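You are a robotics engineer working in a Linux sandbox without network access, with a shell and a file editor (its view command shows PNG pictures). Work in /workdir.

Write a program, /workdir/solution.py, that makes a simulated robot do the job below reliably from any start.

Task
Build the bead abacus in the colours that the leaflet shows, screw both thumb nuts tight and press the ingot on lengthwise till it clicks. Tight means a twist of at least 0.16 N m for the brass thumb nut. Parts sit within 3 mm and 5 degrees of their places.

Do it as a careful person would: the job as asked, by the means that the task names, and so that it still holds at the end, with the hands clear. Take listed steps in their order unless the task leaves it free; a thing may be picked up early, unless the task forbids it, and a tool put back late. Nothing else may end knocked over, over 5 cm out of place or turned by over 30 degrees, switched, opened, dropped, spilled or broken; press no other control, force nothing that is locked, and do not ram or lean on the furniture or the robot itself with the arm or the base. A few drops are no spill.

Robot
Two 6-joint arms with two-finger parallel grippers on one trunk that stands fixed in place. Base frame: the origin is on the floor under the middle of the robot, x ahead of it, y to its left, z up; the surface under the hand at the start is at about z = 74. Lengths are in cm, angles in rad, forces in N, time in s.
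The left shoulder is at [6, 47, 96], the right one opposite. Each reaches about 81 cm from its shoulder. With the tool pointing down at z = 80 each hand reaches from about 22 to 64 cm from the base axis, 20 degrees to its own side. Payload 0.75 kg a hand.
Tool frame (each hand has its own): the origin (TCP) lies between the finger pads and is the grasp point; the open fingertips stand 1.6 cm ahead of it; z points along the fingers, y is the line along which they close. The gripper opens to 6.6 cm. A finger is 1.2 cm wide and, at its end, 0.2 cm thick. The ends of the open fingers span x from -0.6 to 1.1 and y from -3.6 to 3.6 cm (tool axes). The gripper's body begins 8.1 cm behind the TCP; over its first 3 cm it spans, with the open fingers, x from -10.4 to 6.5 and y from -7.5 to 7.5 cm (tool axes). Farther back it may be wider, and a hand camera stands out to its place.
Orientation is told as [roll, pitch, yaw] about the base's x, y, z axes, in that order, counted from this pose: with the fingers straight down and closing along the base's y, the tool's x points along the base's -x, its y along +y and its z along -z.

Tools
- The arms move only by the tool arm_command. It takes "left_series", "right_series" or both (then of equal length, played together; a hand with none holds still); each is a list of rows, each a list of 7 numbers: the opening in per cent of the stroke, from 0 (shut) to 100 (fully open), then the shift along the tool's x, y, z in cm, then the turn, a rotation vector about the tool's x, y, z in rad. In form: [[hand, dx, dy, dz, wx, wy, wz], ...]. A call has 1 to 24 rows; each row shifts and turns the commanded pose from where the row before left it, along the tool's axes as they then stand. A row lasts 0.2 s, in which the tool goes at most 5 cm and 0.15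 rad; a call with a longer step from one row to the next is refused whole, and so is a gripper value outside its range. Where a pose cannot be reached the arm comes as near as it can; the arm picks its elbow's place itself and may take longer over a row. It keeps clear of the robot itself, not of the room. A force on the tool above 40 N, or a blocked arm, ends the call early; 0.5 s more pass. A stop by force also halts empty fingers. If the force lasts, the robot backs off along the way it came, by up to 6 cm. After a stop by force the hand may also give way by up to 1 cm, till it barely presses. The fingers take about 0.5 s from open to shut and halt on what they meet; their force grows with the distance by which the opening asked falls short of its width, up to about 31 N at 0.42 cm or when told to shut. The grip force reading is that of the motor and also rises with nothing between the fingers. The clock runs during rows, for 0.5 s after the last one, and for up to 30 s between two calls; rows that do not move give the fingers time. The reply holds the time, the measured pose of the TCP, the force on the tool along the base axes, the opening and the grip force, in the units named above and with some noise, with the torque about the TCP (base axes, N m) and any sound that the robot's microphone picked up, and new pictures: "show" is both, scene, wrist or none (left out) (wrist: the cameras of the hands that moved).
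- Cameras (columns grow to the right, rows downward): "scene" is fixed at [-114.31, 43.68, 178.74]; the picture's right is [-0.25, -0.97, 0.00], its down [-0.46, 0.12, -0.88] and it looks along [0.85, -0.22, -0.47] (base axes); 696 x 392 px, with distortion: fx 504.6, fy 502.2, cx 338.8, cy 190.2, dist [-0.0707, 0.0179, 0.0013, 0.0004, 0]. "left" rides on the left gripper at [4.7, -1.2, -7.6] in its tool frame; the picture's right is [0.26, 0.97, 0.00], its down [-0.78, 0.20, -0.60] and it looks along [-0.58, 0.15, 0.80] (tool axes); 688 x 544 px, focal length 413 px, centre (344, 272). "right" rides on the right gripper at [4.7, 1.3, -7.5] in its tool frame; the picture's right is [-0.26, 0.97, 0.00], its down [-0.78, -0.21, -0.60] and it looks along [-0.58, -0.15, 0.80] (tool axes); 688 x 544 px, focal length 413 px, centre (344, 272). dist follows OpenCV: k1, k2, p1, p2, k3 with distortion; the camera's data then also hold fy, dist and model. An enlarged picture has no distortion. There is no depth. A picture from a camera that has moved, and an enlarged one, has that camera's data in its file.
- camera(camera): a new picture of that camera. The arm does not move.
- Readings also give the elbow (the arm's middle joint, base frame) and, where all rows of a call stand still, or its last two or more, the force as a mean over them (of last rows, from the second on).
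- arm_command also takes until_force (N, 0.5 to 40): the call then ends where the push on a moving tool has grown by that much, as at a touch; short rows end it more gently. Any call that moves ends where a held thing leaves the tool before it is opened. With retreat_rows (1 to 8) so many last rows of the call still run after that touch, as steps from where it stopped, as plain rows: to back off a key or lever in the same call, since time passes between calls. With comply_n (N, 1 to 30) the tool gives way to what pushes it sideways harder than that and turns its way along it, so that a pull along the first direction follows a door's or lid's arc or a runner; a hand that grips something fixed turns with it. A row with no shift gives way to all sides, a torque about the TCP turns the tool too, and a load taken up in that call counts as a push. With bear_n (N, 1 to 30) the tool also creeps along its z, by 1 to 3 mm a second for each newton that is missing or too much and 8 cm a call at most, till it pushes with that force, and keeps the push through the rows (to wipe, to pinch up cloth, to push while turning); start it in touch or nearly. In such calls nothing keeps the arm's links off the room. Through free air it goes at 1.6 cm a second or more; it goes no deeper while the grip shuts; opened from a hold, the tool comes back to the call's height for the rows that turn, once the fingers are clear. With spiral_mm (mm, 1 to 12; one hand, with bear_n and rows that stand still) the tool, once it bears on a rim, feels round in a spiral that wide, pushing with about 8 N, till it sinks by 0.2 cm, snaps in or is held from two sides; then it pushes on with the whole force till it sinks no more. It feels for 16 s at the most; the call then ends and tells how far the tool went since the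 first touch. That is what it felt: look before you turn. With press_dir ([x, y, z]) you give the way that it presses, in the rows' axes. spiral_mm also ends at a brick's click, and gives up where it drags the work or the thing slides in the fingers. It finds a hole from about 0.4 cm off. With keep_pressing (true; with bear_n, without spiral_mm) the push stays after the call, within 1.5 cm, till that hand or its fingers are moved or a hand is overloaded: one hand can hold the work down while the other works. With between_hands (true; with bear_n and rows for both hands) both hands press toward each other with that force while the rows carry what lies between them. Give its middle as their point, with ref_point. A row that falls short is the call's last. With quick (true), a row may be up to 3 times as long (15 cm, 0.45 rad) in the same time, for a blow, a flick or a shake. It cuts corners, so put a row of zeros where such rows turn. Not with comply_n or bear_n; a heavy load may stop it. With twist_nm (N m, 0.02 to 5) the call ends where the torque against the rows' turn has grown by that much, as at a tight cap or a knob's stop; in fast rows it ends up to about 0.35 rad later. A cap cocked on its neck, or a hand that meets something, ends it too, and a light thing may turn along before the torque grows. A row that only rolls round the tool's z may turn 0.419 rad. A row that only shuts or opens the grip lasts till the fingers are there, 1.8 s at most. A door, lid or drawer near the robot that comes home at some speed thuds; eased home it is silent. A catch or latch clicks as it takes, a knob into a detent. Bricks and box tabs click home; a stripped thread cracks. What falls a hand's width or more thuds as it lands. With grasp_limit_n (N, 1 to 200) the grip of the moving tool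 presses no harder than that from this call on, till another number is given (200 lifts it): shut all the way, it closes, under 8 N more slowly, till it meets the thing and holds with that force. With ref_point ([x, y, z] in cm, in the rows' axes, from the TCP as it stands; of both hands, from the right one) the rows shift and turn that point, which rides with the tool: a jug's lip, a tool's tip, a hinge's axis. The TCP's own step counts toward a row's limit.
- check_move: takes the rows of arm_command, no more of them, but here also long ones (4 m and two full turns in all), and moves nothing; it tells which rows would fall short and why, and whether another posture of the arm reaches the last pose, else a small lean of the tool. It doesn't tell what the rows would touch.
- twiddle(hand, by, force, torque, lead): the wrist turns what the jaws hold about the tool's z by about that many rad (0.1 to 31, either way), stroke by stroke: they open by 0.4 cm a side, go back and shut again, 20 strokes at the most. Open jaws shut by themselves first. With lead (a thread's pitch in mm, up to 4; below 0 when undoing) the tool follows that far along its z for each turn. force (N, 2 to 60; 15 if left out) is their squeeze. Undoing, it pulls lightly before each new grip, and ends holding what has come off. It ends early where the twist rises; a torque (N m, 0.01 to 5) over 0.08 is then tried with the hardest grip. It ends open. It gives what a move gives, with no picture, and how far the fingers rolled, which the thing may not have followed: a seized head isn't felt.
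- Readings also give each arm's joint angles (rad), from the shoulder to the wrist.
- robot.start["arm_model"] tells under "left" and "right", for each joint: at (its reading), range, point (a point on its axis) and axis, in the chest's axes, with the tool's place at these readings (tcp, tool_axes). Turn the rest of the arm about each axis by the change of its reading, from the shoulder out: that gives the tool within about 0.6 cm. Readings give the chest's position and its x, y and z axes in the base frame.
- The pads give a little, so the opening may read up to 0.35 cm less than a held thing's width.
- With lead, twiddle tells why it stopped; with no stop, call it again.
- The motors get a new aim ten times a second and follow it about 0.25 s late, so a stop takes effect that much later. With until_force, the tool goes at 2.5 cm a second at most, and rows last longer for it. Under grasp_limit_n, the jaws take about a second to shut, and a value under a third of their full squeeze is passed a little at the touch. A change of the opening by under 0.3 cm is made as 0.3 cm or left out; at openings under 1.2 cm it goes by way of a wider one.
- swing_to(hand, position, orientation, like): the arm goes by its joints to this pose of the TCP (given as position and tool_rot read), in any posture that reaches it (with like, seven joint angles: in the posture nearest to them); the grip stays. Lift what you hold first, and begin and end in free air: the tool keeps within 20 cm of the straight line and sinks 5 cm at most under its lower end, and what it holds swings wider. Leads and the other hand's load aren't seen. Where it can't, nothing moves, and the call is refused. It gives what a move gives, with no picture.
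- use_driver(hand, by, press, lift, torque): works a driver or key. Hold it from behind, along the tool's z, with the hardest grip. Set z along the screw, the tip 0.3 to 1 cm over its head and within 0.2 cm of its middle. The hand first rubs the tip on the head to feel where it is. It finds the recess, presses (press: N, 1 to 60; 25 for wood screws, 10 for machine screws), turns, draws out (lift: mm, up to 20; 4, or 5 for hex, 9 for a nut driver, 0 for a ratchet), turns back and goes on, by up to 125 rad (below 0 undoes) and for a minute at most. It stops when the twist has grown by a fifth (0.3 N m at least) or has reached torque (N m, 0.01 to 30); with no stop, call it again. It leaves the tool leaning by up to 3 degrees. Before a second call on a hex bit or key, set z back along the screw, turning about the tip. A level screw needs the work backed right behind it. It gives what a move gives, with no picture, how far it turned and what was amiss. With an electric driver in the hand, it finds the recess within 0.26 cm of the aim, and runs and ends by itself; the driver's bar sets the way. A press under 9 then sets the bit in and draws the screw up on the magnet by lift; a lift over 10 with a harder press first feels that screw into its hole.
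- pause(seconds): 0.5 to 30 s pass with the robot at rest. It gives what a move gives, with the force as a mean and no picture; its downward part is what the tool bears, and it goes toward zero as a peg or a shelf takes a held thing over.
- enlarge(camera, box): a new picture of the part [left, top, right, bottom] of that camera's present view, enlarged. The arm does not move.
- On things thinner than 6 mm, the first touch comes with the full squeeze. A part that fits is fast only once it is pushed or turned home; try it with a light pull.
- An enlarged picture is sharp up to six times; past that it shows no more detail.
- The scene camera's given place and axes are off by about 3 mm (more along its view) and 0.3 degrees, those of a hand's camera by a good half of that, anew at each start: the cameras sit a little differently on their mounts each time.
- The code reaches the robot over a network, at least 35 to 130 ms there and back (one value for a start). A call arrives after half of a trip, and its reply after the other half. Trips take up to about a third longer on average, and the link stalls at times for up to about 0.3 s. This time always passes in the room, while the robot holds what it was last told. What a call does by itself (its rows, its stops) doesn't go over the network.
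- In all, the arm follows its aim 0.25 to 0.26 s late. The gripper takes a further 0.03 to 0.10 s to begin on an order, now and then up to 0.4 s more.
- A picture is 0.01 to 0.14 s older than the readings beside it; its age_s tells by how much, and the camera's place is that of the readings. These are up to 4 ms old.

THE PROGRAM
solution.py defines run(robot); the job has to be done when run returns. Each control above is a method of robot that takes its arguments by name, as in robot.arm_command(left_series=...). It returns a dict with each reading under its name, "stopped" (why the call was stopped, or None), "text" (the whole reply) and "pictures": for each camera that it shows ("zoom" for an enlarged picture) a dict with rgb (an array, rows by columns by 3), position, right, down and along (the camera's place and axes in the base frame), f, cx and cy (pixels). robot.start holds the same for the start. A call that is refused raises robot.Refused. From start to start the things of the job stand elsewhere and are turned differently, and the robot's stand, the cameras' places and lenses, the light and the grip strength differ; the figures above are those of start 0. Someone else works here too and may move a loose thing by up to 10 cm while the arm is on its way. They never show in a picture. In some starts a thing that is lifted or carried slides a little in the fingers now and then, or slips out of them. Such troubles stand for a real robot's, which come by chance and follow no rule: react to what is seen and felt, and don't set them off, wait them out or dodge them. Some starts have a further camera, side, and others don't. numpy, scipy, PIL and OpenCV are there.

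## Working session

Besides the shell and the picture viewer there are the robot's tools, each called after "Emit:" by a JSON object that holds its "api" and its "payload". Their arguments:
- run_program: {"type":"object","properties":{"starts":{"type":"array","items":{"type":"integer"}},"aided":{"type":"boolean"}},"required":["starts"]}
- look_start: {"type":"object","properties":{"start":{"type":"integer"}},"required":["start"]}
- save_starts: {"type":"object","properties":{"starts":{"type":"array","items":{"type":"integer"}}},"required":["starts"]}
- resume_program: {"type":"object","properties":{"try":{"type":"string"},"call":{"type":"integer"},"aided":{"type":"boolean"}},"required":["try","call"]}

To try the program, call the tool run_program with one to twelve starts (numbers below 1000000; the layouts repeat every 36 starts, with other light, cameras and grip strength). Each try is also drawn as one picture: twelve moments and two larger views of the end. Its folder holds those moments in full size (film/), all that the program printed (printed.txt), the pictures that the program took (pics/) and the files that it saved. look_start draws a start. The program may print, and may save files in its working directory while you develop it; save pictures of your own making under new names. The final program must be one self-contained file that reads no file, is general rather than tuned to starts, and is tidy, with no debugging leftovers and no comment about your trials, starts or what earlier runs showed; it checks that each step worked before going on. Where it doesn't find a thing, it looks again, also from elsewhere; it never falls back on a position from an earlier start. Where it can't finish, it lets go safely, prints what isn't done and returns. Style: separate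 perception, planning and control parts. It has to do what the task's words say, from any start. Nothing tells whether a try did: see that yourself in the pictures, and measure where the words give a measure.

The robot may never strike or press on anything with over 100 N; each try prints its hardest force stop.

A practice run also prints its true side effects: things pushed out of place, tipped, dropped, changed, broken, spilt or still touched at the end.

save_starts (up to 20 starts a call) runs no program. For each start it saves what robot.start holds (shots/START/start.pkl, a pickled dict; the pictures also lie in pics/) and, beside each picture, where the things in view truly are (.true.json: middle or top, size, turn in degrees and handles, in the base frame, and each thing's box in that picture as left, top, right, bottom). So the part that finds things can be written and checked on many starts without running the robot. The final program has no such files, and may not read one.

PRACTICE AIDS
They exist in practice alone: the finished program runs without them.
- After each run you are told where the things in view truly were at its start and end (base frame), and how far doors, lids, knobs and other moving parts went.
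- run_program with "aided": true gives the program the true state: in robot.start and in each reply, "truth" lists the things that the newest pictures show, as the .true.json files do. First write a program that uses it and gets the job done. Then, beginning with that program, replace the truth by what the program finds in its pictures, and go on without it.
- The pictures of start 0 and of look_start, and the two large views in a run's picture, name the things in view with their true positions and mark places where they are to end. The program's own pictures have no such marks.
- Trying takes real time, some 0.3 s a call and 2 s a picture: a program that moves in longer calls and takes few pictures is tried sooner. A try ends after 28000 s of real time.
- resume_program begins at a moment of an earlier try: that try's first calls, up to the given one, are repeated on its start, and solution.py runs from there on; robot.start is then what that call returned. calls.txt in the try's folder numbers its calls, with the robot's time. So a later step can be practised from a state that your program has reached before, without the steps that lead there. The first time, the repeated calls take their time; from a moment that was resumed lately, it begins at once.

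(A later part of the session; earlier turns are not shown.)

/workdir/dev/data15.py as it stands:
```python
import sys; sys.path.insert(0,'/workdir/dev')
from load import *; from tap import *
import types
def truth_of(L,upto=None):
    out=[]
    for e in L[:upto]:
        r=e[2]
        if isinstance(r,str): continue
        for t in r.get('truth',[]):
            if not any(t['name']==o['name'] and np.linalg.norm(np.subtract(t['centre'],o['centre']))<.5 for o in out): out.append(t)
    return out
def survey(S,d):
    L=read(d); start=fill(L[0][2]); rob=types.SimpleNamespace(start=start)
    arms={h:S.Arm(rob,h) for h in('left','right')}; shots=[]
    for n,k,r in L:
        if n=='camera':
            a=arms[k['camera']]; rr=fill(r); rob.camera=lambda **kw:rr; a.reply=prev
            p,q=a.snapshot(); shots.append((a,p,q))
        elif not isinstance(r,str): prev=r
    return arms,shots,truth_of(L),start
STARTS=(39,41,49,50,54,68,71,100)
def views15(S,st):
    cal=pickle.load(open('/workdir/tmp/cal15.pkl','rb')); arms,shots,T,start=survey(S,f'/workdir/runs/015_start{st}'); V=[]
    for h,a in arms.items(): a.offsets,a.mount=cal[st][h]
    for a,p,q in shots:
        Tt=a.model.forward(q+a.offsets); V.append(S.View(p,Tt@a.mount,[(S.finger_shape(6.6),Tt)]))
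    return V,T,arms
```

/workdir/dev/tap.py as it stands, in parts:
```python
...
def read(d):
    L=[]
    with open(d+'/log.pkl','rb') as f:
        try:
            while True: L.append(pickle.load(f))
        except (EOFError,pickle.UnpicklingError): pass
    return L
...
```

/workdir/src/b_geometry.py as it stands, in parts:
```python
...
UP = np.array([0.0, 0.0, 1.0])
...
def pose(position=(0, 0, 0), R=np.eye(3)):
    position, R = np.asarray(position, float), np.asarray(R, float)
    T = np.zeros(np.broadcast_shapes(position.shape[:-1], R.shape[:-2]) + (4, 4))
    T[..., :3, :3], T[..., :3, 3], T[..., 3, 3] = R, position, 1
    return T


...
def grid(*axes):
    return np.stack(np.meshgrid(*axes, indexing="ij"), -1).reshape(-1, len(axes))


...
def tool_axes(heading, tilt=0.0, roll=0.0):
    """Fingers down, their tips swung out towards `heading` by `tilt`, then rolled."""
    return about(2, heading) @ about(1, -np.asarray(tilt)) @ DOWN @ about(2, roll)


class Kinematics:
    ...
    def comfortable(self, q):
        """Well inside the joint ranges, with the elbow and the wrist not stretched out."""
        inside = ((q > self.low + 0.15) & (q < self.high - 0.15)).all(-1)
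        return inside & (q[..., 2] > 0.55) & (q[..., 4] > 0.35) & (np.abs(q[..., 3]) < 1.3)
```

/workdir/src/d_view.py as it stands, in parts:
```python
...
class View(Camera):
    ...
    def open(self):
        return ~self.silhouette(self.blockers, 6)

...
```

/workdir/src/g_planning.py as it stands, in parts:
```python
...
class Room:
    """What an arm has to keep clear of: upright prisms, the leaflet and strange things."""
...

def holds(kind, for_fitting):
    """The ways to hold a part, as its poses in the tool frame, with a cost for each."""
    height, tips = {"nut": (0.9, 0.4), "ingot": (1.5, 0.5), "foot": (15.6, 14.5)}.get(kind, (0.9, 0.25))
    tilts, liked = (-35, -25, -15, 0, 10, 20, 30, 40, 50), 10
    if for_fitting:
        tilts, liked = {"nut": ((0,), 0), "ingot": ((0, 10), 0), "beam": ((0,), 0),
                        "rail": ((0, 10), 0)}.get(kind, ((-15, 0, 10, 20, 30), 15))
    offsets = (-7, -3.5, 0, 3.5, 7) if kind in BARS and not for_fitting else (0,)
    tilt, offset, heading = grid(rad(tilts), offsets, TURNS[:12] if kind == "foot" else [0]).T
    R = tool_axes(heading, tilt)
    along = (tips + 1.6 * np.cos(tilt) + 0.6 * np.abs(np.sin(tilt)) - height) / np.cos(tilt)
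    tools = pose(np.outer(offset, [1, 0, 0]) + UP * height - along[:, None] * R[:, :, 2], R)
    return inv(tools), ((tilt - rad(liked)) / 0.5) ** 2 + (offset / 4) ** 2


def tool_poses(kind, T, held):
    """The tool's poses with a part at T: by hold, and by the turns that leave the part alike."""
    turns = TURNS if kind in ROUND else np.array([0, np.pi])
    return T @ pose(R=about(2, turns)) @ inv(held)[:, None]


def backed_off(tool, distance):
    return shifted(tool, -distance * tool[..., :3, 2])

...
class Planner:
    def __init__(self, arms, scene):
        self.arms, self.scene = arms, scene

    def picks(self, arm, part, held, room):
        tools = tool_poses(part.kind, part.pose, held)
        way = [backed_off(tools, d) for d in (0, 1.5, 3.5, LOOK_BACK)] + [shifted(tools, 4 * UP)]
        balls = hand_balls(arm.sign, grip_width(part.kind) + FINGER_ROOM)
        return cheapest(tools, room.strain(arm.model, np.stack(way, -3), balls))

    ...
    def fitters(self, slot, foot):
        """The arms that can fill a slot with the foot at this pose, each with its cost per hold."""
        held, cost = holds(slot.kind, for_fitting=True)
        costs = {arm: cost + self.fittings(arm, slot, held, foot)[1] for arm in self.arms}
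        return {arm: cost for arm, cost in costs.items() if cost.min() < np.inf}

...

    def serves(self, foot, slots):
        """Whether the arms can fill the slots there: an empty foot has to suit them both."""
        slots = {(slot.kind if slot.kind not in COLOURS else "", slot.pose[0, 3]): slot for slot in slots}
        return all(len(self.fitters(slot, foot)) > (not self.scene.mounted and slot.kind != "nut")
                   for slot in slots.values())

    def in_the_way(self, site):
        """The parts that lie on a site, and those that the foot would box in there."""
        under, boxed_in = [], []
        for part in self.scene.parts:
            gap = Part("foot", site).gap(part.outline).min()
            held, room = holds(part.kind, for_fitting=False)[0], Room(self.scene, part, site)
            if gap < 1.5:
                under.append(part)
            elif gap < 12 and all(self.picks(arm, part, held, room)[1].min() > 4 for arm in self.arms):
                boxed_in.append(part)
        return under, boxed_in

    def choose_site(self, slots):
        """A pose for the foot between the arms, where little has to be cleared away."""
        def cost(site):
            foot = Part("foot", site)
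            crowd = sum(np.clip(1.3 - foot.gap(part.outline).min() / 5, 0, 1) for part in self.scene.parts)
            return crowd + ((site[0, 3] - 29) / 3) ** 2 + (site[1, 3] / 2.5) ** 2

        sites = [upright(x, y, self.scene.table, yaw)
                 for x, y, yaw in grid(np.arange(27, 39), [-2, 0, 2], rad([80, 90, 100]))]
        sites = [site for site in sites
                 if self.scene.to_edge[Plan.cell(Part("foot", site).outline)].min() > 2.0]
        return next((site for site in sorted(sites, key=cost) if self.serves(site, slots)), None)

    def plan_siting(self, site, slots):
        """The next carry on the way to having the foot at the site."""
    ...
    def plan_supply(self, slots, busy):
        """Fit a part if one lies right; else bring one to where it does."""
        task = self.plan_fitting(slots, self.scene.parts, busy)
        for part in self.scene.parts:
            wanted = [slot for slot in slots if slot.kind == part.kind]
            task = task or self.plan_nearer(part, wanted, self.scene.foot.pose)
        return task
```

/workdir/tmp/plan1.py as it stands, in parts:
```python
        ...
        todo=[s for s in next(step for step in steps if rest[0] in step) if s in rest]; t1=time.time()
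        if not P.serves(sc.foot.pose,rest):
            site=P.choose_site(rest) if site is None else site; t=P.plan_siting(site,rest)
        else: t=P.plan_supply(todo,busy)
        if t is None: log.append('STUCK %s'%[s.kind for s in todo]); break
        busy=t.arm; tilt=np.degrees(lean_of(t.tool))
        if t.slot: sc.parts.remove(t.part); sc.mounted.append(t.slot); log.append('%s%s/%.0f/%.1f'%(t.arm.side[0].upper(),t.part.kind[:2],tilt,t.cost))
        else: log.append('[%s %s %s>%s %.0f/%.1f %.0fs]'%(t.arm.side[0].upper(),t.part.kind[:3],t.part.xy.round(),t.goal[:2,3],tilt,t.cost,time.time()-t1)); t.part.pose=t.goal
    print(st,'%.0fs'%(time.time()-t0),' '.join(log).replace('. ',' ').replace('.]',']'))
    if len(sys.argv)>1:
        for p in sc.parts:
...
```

```bash
cd /workdir && python - <<'E'
p='src/b_geometry.py'; s=open(p).read()
s=s.replace("(q[..., 4] > 0.35)","(q[..., 4] > 0.2)")
open(p,'w').write(s)
p='src/g_planning.py'; s=open(p).read()
a=s.index('def holds('); b=s.index('def tool_poses')
s=s[:a]+'''def holds(kind, for_fitting):
    """The ways to hold a part, as its poses in the tool frame, with a cost for each.

    Just to move a part, the hand may lean more and grip it off its middle or askew.
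    """
    height, tips = {"nut": (0.9, 0.4), "ingot": (1.5, 0.5), "foot": (15.6, 14.5)}.get(kind, (0.9, 0.25))
    if for_fitting:
        tilts = {"nut": (0,), "beam": (0,), "rail": (0, 10), "ingot": (0, 10, 20)}.get(kind, (-15, 0, 10, 20, 30))
        offsets, skews = (0,), (0,)
    else:
        tilts = (-35, -25, -15, 0, 10, 20, 28, 35, 42, 50)
        offsets = (-7.5, -4, 0, 4, 7.5) if kind in BARS else (0,)
        skews = {"beam": (-18, 0, 18), "rail": (-18, 0, 18), "ingot": (-20, 0, 20, 90),
                 "foot": range(0, 180, 15)}.get(kind, (0,))
    tilt, offset, skew = grid(rad(tilts), offsets, rad(skews)).T
    R = tool_axes(skew, tilt)
    along = (tips + 1.6 * np.cos(tilt) + 0.6 * np.abs(np.sin(tilt)) - height) / np.cos(tilt)
    tools = pose(np.outer(offset, [1, 0, 0]) + UP * height - along[:, None] * R[:, :, 2], R)
    liked = rad(15) if kind in COLOURS else 0.0
    return inv(tools), ((tilt - liked) / 0.5) ** 2 + (offset / 4) ** 2 + 5.0 * (skew != 0) * (kind != "foot")


'''+s[b:]
s=s.replace("        self.arms, self.scene = arms, scene\n","        self.arms, self.scene = arms, scene\n        self.sited = bool(scene.mounted)\n")
a=s.index('    def serves('); b=s.index('    def in_the_way')
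s=s[:a]+'''    def serves(self, foot, slots, both_arms):
        """Whether the slots can be filled there, by one arm or (but for the nuts) by either."""
        slots = {(slot.kind if slot.kind not in COLOURS else "", slot.pose[0, 3]): slot for slot in slots}
        return all(len(self.fitters(slot, foot)) > (both_arms and slot.kind != "nut")
                   for slot in slots.values())

    def can_pick(self, part, foot):
        held, cost = holds(part.kind, for_fitting=False)
        room = Room(self.scene, part, foot)
        return any((cost + self.picks(arm, part, held, room)[1]).min() < 9 for arm in self.arms)

'''+s[b:]
s=s.replace('''            held, room = holds(part.kind, for_fitting=False)[0], Room(self.scene, part, site)
''','').replace("elif gap < 12 and all(self.picks(arm, part, held, room)[1].min() > 4 for arm in self.arms):","elif gap < 12 and not self.can_pick(part, site):")
s=s.replace('''        return next((site for site in sorted(sites, key=cost) if self.serves(site, slots)), None)
''','''        for site in sorted(sites, key=cost):
            if self.serves(site, slots, both_arms=True) and all(
                    self.can_pick(part, self.scene.foot.pose) for part in self.in_the_way(site)[1]):
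                return site
        return None
''')
s+='''
    def next_task(self, slots, all_slots, busy):
        """What to do next for the slots of this step; None if nothing can be done."""
        foot = self.scene.foot.pose
        if self.serves(foot, all_slots, both_arms=not self.sited):
            self.sited = self.sited or not any(self.in_the_way(foot))
            if self.sited and (task := self.plan_supply(slots, busy)):
                return task
        site = self.choose_site(all_slots)
        task = None if site is None else self.plan_siting(site, all_slots)
        self.sited = task is not None and task.goal is site
        return task or self.plan_supply(slots, busy)
'''
open(p,'w').write(s)
p='tmp/plan1.py'; s=open(p).read()
a=s.index("        if not P.serves"); b=s.index("        if t is None")
s=s[:a]+"        t=P.next_task(todo,rest,busy)\n"+s[b:s.index("    if len(sys.argv)>1")]
s=s.replace("log.append('%s%s/%.0f/%.1f'%(t.arm.side[0].upper(),t.part.kind[:2],tilt,t.cost))","log.append('%s%s%s'%(t.arm.side[0].upper(),t.part.kind[:2],'/%.0f'%t.cost if t.cost>3.5 else ''))")
open(p,'w').write(s)
E
python tmp/plan1.py
```

```text
39 9s [R rai [ 29 -10]>[ 38 -20] 0/0.0 2s] [L foo [38  5]>[28  0] 0/1.3 2s] Lre Lre Lgr Lre Lwh Lwh Lgr Lgr Rwh Rre Rre Rgr Lbe Lye Lye Rye Rra Lnu [L nut [40 33]>[38  0] 0/0.1 1s] Rnu [L ing [48  1]>[44  6] 28/2.1 0s] Lin
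41 18s [L red [29 13]>[36 16] 0/0.3 2s] [R nut [27 -3]>[ 34 -16] 0/0.0 2s] [R nut [33 -9]>[ 40 -16] 0/0.0 2s] [L red [33 -1]>[42 16] 10/0.1 3s] [R foo [52 -3]>[28  0] 28/2.8 3s] Rre Rgr Lre Lwh Lre Lwh Lgr Lgr Rwh Lre Lgr Lre [L bea [69 30]>[54 36] 35/11.4 0s] Lbe Lye Lye Rye Rra Rnu [R nut [ 34 -16]>[40  2] 10/0.6 1s] Lnu [L ing [35  8]>[36 14] 15/5.3 0s] Lin
49 78s [R yel [36  3]>[42 -4] 20/0.2 1s] [R red [35 -3]>[ 40 -24] 10/0.2 2s] [R ing [ 32 -11]>[ 34 -18] 0/0.0 1s] [L foo [38 11]>[31  0] 0/1.3 2s] Lgr Lre Lre Lwh Lre Rwh Lgr Lgr [L whi [57  3]>[50 12] 35/1.8 1s] Lwh Rre Rre [R gre [61 -5]>[ 48 -18] 42/3.3 1s] Rgr [L foo [31  0]>[31  0] 0/1.3 2s] [L foo [31  0]>[31  0] 0/1.3 2s] [L foo [31  0]>[31  0] 0/1.3 2s] [L foo [31  0]>[31  0] 0/1.3 2s] [L foo [31  0]>[31  0] 0/1.3 2s] [L foo [31  0]>[31  0] 0/1.3 2s] [L foo [31  0]>[31  0] 0/1.3 2s] [L foo [31  0]>[31  0] 0/1.3 2s] [L foo [31  0]>[31  0] 0/1.3 2s] [L foo [31  0]>[31  0] 0/1.3 2s] [L foo [31  0]>[31  0] 0/1.3 1s] [L foo [31  0]>[31  0] 0/1.3 2s] [L foo [31  0]>[31  0] 0/1.3 2s] [L foo [31  0]>[31  0] 0/1.3 2s] [L foo [31  0]>[31  0] 0/1.3 1s] [L foo [31  0]>[31  0] 0/1.3 2s] [L foo [31  0]>[31  0] 0/1.3 2s] [L foo [31  0]>[31  0] 0/1.3 2s] [L foo [31  0]>[31  0] 0/1.3 2s] [L foo [31  0]>[31  0] 0/1.3 2s] [L foo [31  0]>[31  0] 0/1.3 2s] [L foo [31  0]>[31  0] 0/1.3 2s] [L foo [31  0]>[31  0] 0/1.3 1s] [L foo [31  0]>[31  0] 0/1.3 2s] [L foo [31  0]>[31  0] 0/1.3 1s] [L foo [31  0]>[31  0] 0/1.3 2s] [L foo [31  0]>[31  0] 0/1.3 2s] [L foo [31  0]>[31  0] 0/1.3 2s] [L foo [31  0]>[31  0] 0/1.3 1s] [L foo [31  0]>[31  0] 0/1.3 2s] [L foo [31  0]>[31  0] 0/1.3 1s] [L foo [31  0]>[31  0] 0/1.3 2s] [L foo [31  0]>[31  0] 0/1.3 1s] [L foo [31  0]>[31  0] 0/1.3 2s] [L foo [31  0]>[31  0] 0/1.3 1s] [L foo [31  0]>[31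  0] 0/1.3 2s] [L foo [31  0]>[31  0] 0/1.3 1s] [L foo [31  0]>[31  0] 0/1.3 2s] [L foo [31  0]>[31  0] 0/1.3 1s] [L foo [31  0]>[31  0] 0/1.3 2s] [L foo [31  0]>[31  0] 0/1.3 2s] [L foo [31  0]>[31  0] 0/1.3 2s]
50 17s [L yel [23  7]>[42 22] 10/0.5 3s] [R ing [24 -5]>[ 34 -18] 15/0.3 2s] [L gre [32  8]>[48 24] 10/0.1 2s] [R red [30 -1]>[ 40 -10] 10/0.2 2s] [L foo [42  6]>[28  0] 10/1.4 3s] Lgr Lre Lre Lwh Lwh Lre Lgr Lgr Rwh Rre Lgr Lre Lbe Lye Lye Rye Rra Lnu [R nut [50 -8]>[ 46 -10] 10/0.1 1s] Rnu Rin
54 17s [L gre [31  3]>[36 16] 10/0.2 2s] [R red [34 -4]>[40 -4] 10/0.0 2s] [L yel [29 -4]>[38  8] 10/0.0 3s] [L yel [20  2]>[30 18] 10/0.9 3s] [R foo [ 40 -20]>[27  0] 0/1.2 3s] Rgr Rre Rre Rwh Rwh Rre Rgr Rgr Lwh Lre Lgr Lre Lbe Lye Lye Rye Rra Rnu Lnu Rin
68 15s [R gre [26 -2]>[ 36 -20] 0/0.3 3s] [R red [30 -9]>[ 42 -24] 0/0.9 4s] [R foo [38 -2]>[30  0] 10/1.4 4s] Rre Rgr Rre Rwh Rre Rwh Rgr Rgr Lwh Lre Lre Lgr Lbe Lye Rye Lye/6 Rra Rnu Lnu [L ing [58  6]>[52 14] 35/8.1 0s] Lin
71 16s [L bea [37  8]>[44 18] 0/0.0 3s] [L gre [26 -3]>[42  8] 10/0.1 2s] [R nut [32 -7]>[ 38 -24] 15/0.4 2s] [R foo [ 36 -15]>[30  0] 0/1.3 3s] Rre Rre Rgr Rwh Rre Rwh Rgr Lwh Lgr Lre Lre Lgr Lbe Lye Lye Rye Rra Rnu [R nut [ 32 -32]>[40  2] 15/0.8 1s] Lnu Rin
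100 8s Lre Lgr Lre Lwh Lre Rwh Rwh Rgr Lgr Lgr Lre Rre [L bea [51  3]>[42 18] 10/1.5 1s] Lbe Lye Lye Lye Rra Rnu Lnu STUCK ['ingot']
```

```bash
cd /workdir && ls -la . src dev tmp | head -120 && wc -l src/*.py
```

```text
.:
total 48
drwxr-xr-x  9 agent agent 4096 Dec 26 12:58 .
drwxr-xr-x 22 root  root  4096 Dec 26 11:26 ..
drwxr-xr-x  3 agent agent 4096 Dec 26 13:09 dev
drwxr-xr-x  2 agent agent 4096 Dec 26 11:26 pics
drwxr-xr-x 25 agent agent 4096 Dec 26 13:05 runs
drwxr-xr-x 38 agent agent 4096 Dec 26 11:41 shots
-rw-r--r--  1 agent agent  684 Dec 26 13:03 solution.py
drwxr-xr-x  2 agent agent 4096 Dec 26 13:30 src
drwxr-xr-x  3 agent agent 4096 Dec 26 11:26 start0
drwxr-xr-x  3 agent agent 4096 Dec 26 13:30 tmp

dev:
total 48
drwxr-xr-x 3 agent agent 4096 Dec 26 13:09 .
drwxr-xr-x 9 agent agent 4096 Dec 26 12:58 ..
drwxr-xr-x 2 agent agent 4096 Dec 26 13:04 __pycache__
-rw-r--r-- 1 agent agent 1191 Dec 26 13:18 data15.py
-rw-r--r-- 1 agent agent 1340 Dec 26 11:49 kin0.py
-rw-r--r-- 1 agent agent 2888 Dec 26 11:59 kin1.py
-rw-r--r-- 1 agent agent 4884 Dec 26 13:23 load.py
-rw-r--r-- 1 agent agent 1947 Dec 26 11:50 rig0.py
-rw-r--r-- 1 agent agent 2070 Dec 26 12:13 rig2.py
-rw-r--r-- 1 agent agent 1780 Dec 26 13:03 tap.py
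-rw-r--r-- 1 agent agent 2930 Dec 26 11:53 vis0.py

src:
total 88
drwxr-xr-x 2 agent agent  4096 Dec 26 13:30 .
drwxr-xr-x 9 agent agent  4096 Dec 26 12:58 ..
-rw-r--r-- 1 agent agent   606 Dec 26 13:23 a_head.py
-rw-r--r-- 1 agent agent  4970 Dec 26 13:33 b_geometry.py
-rw-r--r-- 1 agent agent  4766 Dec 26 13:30 c_shapes.py
-rw-r--r-- 1 agent agent  8633 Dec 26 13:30 d_view.py
-rw-r--r-- 1 agent agent  8304 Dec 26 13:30 e_finding.py
-rw-r--r-- 1 agent agent  6683 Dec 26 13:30 f_scene.py
-rw-r--r-- 1 agent agent 18078 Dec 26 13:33 g_planning.py
-rw-r--r-- 1 agent agent  6118 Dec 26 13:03 h_arm.py

tmp:
total 40768
drwxr-xr-x 3 agent agent     4096 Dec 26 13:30 .
drwxr-xr-x 9 agent agent     4096 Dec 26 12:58 ..
-rw-r--r-- 1 agent agent   490287 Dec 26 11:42 007_right.png
drwxr-xr-x 2 agent agent     4096 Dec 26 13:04 __pycache__
-rw-r--r-- 1 agent agent     1506 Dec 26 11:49 a1.py
-rw-r--r-- 1 agent agent     2660 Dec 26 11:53 a2.py
-rw-r--r-- 1 agent agent     1362 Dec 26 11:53 a3.py
-rw-r--r-- 1 agent agent      813 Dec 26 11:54 a4.py
-rw-r--r-- 1 agent agent     1206 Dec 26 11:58 a5.py
-rw-r--r-- 1 agent agent     1036 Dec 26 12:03 a6.py
-rw-r--r-- 1 agent agent     1479 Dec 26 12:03 a7.py
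-rw-r--r-- 1 agent agent      997 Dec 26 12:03 a8.py
-rw-r--r-- 1 agent agent      529 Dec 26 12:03 a9.py
-rw-r--r-- 1 agent agent     1747 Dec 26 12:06 b1.py
-rw-r--r-- 1 agent agent     1232 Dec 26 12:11 b2.py
-rw-r--r-- 1 agent agent      953 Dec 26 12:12 c1.py
-rw-r--r-- 1 agent agent     1859 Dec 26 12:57 c2.py
-rw-r--r-- 1 agent agent     1394 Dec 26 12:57 c3.py
-rw-r--r-- 1 agent agent      538 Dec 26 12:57 c4.py
-rw-r--r-- 1 agent agent    55640 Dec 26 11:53 cal.pkl
-rw-r--r-- 1 agent agent     4053 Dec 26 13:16 cal15.pkl
-rw-r--r-- 1 agent agent      883 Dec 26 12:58 d1.py
-rw-r--r-- 1 agent agent     1651 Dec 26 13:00 d2.py
-rw-r--r-- 1 agent agent     2984 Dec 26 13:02 d3.py
-rw-r--r-- 1 agent agent   100224 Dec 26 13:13 isl.npy
-rw-r--r-- 1 agent agent     1005 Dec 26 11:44 lay.py
-rw-r--r-- 1 agent agent  1687371 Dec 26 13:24 m.png
-rw-r--r-- 1 agent agent  1148254 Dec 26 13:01 m1.png
-rw-r--r-- 1 agent agent  6286139 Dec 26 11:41 m2.png
-rw-r--r-- 1 agent agent  3178594 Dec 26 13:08 m39.png
-rw-r--r-- 1 agent agent  3336203 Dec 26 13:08 m71.png
-rw-r--r-- 1 agent agent  2245865 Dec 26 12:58 med.pkl
-rw-r--r-- 1 agent agent      639 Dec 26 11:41 mont.py
-rw-r--r-- 1 agent agent      882 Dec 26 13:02 o1.txt
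-rw-r--r-- 1 agent agent      870 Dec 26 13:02 o2.txt
-rw-r--r-- 1 agent agent    77316 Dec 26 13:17 obs15.pkl
-rw-r--r-- 1 agent agent   178883 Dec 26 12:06 p.png
-rw-r--r-- 1 agent agent     4173 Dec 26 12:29 phys1.py
-rw-r--r-- 1 agent agent     3479 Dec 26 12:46 phys2.py
-rw-r--r-- 1 agent agent     1801 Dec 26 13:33 plan1.py
-rw-r--r-- 1 agent agent 12011411 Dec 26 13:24 sc15.pkl
-rw-r--r-- 1 agent agent 10230128 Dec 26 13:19 sheet.npy
-rw-r--r-- 1 agent agent      502 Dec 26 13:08 v1.py
-rw-r--r-- 1 agent agent     1304 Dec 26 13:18 v10.py
-rw-r--r-- 1 agent agent      733 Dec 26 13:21 v11.py
-rw-r--r-- 1 agent agent      691 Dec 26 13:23 v12.py
-rw-r--r-- 1 agent agent      490 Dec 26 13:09 v2.py
-rw-r--r-- 1 agent agent     1459 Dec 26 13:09 v3.py
-rw-r--r-- 1 agent agent     2269 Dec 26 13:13 v4.py
-rw-r--r-- 1 agent agent     1574 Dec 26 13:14 v5.py
-rw-r--r-- 1 agent agent     1578 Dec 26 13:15 v6.py
-rw-r--r-- 1 agent agent      876 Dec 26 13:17 v7.py
-rw-r--r-- 1 agent agent     1701 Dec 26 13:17 v8.py
-rw-r--r-- 1 agent agent     2099 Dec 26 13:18 v9.py
-rw-r--r-- 1 agent agent   522293 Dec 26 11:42 z_right.png
   19 src/a_head.py
  127 src/b_geometry.py
  121 src/c_shapes.py
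  178 src/d_view.py
  177 src/e_finding.py
  133 src/f_scene.py
  350 src/g_planning.py
  137 src/h_arm.py
 1242 total
```

```bash
cd /workdir && cat src/a_head.py src/b_geometry.py src/c_shapes.py
```

```text
"""Builds the bead abacus with two soft arms and their hand cameras.

Lengths are in cm, angles in rad, forces in N. The file has five parts: geometry,
the kit's shapes, perception, planning, control; the job itself comes last.
"""
from collections import Counter
from dataclasses import dataclass, field
from functools import cached_property
from itertools import product

import cv2
import numpy as np
from numpy.linalg import inv, norm
from scipy import ndimage
from scipy.optimize import least_squares
from scipy.spatial import ConvexHull
from scipy.spatial.transform import Rotation

rad = np.radians
# ---------------------------------------------------------------- geometry

DOWN = np.diag([-1.0, 1.0, -1.0])       # tool axes with the fingers straight down
UP = np.array([0.0, 0.0, 1.0])


def rotation(vector):
    return cv2.Rodrigues(np.asarray(vector, float))[0]


def rotation_vector(matrix):
    return Rotation.from_matrix(matrix).as_rotvec()


def about(axis, angle):
    """Rotations about the x, y or z axis (0, 1, 2); takes an array of angles too."""
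    angle = np.asarray(angle, float)
    i, j = (axis + 1) % 3, (axis + 2) % 3
    R = np.zeros(angle.shape + (3, 3))
    R[..., axis, axis] = 1
    R[..., i, i] = R[..., j, j] = np.cos(angle)
    R[..., j, i] = np.sin(angle)
    R[..., i, j] = -np.sin(angle)
    return R


def pose(position=(0, 0, 0), R=np.eye(3)):
    position, R = np.asarray(position, float), np.asarray(R, float)
    T = np.zeros(np.broadcast_shapes(position.shape[:-1], R.shape[:-2]) + (4, 4))
    T[..., :3, :3], T[..., :3, 3], T[..., 3, 3] = R, position, 1
    return T


def upright(x, y, z, yaw=0.0):
    return pose([x, y, z], about(2, yaw))


def shifted(T, shift):
    return pose(T[..., :3, 3] + shift, T[..., :3, :3])


def apply(T, points):
    return np.asarray(points, float) @ np.swapaxes(T[..., :3, :3], -1, -2) + (
        T[:3, 3] if T.ndim == 2 else T[..., None, :3, 3])


def yaw_of(T):
    return np.arctan2(T[1, 0], T[0, 0])


def lean_of(T):
    """Angle between a frame's z axis and the vertical, whichever way up."""
    return np.arccos(min(abs(T[2, 2]), 1.0))


def wrap(angle, period=2 * np.pi):
    return (angle + period / 2) % period - period / 2


def grid(*axes):
    return np.stack(np.meshgrid(*axes, indexing="ij"), -1).reshape(-1, len(axes))


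def outline_gap(xy, T, size, corner=0.0):
    """Distance of points outside (positive) or inside a rectangle with rounded corners."""
    local = np.abs((xy - T[:2, 3]) @ T[:2, :2]) - np.divide(size[:2], 2) + corner
    return norm(np.maximum(local, 0), axis=-1) + np.minimum(local.max(-1), 0) - corner


def tool_axes(heading, tilt=0.0, roll=0.0):
    """Fingers down, their tips swung out towards `heading` by `tilt`, then rolled."""
    return about(2, heading) @ about(1, -np.asarray(tilt)) @ DOWN @ about(2, roll)


class Kinematics:
    """Closed-form model of one arm: waist, shoulder, elbow and a three-joint wrist."""
    UPPER = np.array([5.955, 0.0, 30.0])
    FOREARM = 30.0
    HAND = 19.975
    JOINTS = [0, 1, 3, 4, 5, 6]         # the readings hold one unused entry

    def __init__(self, start, side):
        model = start["arm_model"][side]
        self.shoulder = np.add(start["chest position"], model["point"][1])
        mirror = np.sign(model["axis"][0][2])
        self.signs = np.array([mirror, 1, 1, mirror, 1, mirror])
        self.low, self.high = np.array(model["range"])[self.JOINTS].T

    def links(self, q):
        """Elbow position, wrist position and tool pose."""
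        a = np.moveaxis(q * self.signs, -1, 0)
        R = about(2, a[0]) @ about(1, a[1])
        elbow = self.shoulder + R @ self.UPPER
        R = R @ about(1, a[2])
        wrist = elbow + R[..., 2] * self.FOREARM
        R = R @ about(2, a[3]) @ about(1, a[4]) @ about(2, a[5])
        return elbow, wrist, pose(wrist + R[..., 2] * self.HAND, R)

    def forward(self, q):
        return self.links(q)[2]

    def inverse(self, T):
        """Joint angles with the elbow up and the wrist bent down; NaN out of reach."""
        d = T[..., :3, 3] - self.HAND * T[..., :3, 2] - self.shoulder
        span, upper, fore = np.linalg.norm(d, axis=-1), np.linalg.norm(self.UPPER), self.FOREARM
        with np.errstate(invalid="ignore"):
            line = np.arccos(d[..., 2] / span)
            first = line - np.arccos((upper**2 + span**2 - fore**2) / (2 * upper * span))
            second = line + np.arccos((fore**2 + span**2 - upper**2) / (2 * fore * span))
        waist = np.arctan2(d[..., 1], d[..., 0])
        lift = first - np.arctan2(self.UPPER[0], self.UPPER[2])
        M = np.swapaxes(about(2, waist) @ about(1, second), -1, -2) @ T[..., :3, :3]
        return self.signs * np.stack([
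            waist, lift, second - lift, np.arctan2(M[..., 1, 2], M[..., 0, 2]),
            np.arccos(np.clip(M[..., 2, 2], -1, 1)), np.arctan2(M[..., 2, 1], -M[..., 2, 0])], -1)

    def jacobian(self, q, point=(0, 0, 0)):
        """Shift of a point of the tool (cm) and turn of the tool (rad) per rad of each joint."""
        step = 1e-5
        T, moved = self.forward(q), self.forward(q + step * np.eye(6))
        shift = (moved - T)[:, :3] @ np.append(point, 1)
        return np.hstack([shift, rotation_vector(moved[:, :3, :3] @ T[:3, :3].T)]).T / step

    def comfortable(self, q):
        """Well inside the joint ranges, with the elbow and the wrist not stretched out."""
        inside = ((q > self.low + 0.15) & (q < self.high - 0.15)).all(-1)
        return inside & (q[..., 2] > 0.55) & (q[..., 4] > 0.2) & (np.abs(q[..., 3]) < 1.3)
# ---------------------------------------------------------------- the kit's shapes
# Every part has its origin in the middle of its underside and its length along x.


class Solid:
    """A convex body, given by its corners."""

    def __init__(self, corners):
        self.corners = np.asarray(corners, float)
        planes = ConvexHull(self.corners).equations
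        self.planes = planes[np.unique(planes.round(3), axis=0, return_index=True)[1]]

    def hides(self, eye, points, margin=0.0):
        """Whether the body, grown by `margin`, lies between the eye and each point."""
        normal = self.planes[:, :3]
        outside = normal @ eye + self.planes[:, 3] - margin
        rate = (points - eye) @ normal.T
        with np.errstate(divide="ignore", invalid="ignore"):
            cut = -outside / rate
        enter = np.where(rate < 0, cut, 0).max(1)
        leave = np.where(rate >= 0, cut, 1).min(1)
        return np.maximum(enter, 0) < np.minimum(leave, 0.995)


@dataclass
class Shape:
    """Convex bodies, and closed lines on upward faces (holes, rims) that show as edges."""
    solids: list
    rims: list = field(default_factory=list)


def circle(radius, z, x=0.0, count=24):
    angle = np.arange(count) * 2 * np.pi / count
    return np.stack([x + radius * np.cos(angle), radius * np.sin(angle), np.full(count, z)], 1)


def turned(profile, x=0.0, count=24):
    return Solid(np.vstack([circle(radius, z, x, count) for radius, z in profile]))


def rectangle(length, width, z):
    return np.array([[i * length / 2, j * width / 2, z]
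                     for i, j in ((1, 1), (-1, 1), (-1, -1), (1, -1))])


def bar_shape(length, width, height, holes):
    top = rectangle(length, width, height)
    return Shape([Solid(np.vstack([rectangle(length, width, 0), top]))],
                 [circle(radius, height, x) for x, radius in holes])


RODS = (-4.4, 0.0, 4.4)
POSTS = (-8.3, 8.3)
PIN_TOP = {-8.3: 17.4, -4.4: 16.4, 0.0: 17.4, 4.4: 16.4, 8.3: 17.4}
FOOT_SIZE = (20.5, 7.5, 2.4)
BEAM_SEAT, RAIL_SEAT, RAIL_TOP = 10.6, 15.2, 16.6
FULL_OPENING = 6.6

COLOURS = ("red", "green", "white", "yellow")
BARS = ("beam", "rail")
ROUND = (*COLOURS, "nut")
SMALL = (*ROUND, "ingot")
SIZE = {"nut": (2.3, 2.3, 2.2), "ingot": (4.0, 2.6, 2.4), "foot": FOOT_SIZE,
        "beam": (19.6, 2.7, 1.2), "rail": (20.5, 3.0, 1.4),
        **{colour: (2.8, 2.8, 1.6) for colour in COLOURS}}


def corner_of(kind):
    return 1.1 if kind in SMALL else 0.0


def bead_shape(R=1.39, a=.85, b=1.2, zb=.12, zc=.45, hole=.35):
    side = [(a, 0.0), (b, zb), (R, zc)]
    return Shape([turned(side + [(radius, 1.6 - z) for radius, z in side], count=32)],
                 [circle(hole, 1.45)])


def nut_shape(R=1.14, h=1.35, r1=.98, z1=1.8, r2=.55, z2=2.1):
    return Shape([turned([(R, 0.0), (R, h), (r1, z1), (r2, z2), (0.05, 2.2)])])


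def ingot_shape(A=1.97, B=1.3, z0=1.55, dz=.8, r0=.95, r1=1.05, h=1.1):
    rim = circle(1.0, 0.0, count=32)
    rim = rim * [A, B, 0] + (z0 + dz * rim[:, :1] ** 2) * UP
    return Shape([Solid(np.vstack([rim, circle(r1, h)])), turned([(r0, 0.0), (r1, h)])])


def foot_shape(r=.28, tip=.15, cone=.3, rs=.3, rp=.62, rw=1.05):
    base = Solid(np.vstack([rectangle(*FOOT_SIZE[:2], 0), rectangle(*FOOT_SIZE)]))
    solids = [base]
    for x in RODS:
        top = PIN_TOP[x]
        solids.append(turned([(r, FOOT_SIZE[2]), (r, top - cone), (tip, top)], x, 16))
    for x in POSTS:
        top = PIN_TOP[x]
        solids += [turned([(rw, FOOT_SIZE[2]), (rw, BEAM_SEAT)], x),
                   turned([(rp, BEAM_SEAT), (rp, RAIL_SEAT - .15), (rp - .12, RAIL_SEAT)], x),
                   turned([(rs, RAIL_SEAT), (rs, top - 0.2), (tip, top)], x, 16)]
    return Shape(solids)


SHAPES = {"nut": nut_shape(), "ingot": ingot_shape(), "foot": foot_shape(),
          "beam": bar_shape(*SIZE["beam"], [(x, 0.36) for x in RODS] + [(x, 0.7) for x in POSTS]),
          "rail": bar_shape(*SIZE["rail"], [(x, 0.36) for x in RODS + POSTS]),
          **dict.fromkeys(COLOURS, bead_shape())}


# The leaflet's origin is in the middle of its lower front edge; it leans back along y.
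SHEET_SIZE = (42.1, 30.4)
SHEET = pose(R=about(0, rad(60.4)))
SHEET_CORNERS = apply(SHEET, rectangle(*SHEET_SIZE, 0) + [0, SHEET_SIZE[1] / 2, 0])
SHEET_SHAPE = Shape([Solid([*SHEET_CORNERS, [0, 10, 13]])])
LEAFLET = Solid([*SHEET_CORNERS, [-21, 21, 0], [21, 21, 0]])


def finger_shape(opening):
    """Both fingers in the tool frame."""
    corners = np.array([[0.85, -0.015, 1.53], [-0.15, -0.015, 1.53], [0.756, 0.195, 1.755],
                        [-2.707, 0.696, -5.5], [-2.707, 2.5, -5.5],
                        [2.236, 3.291, -5.5], [2.236, 0.5, -5.5]]) + [0, opening / 2, 0]
    return Shape([Solid(corners), Solid(corners * [1, -1, 1])])
```

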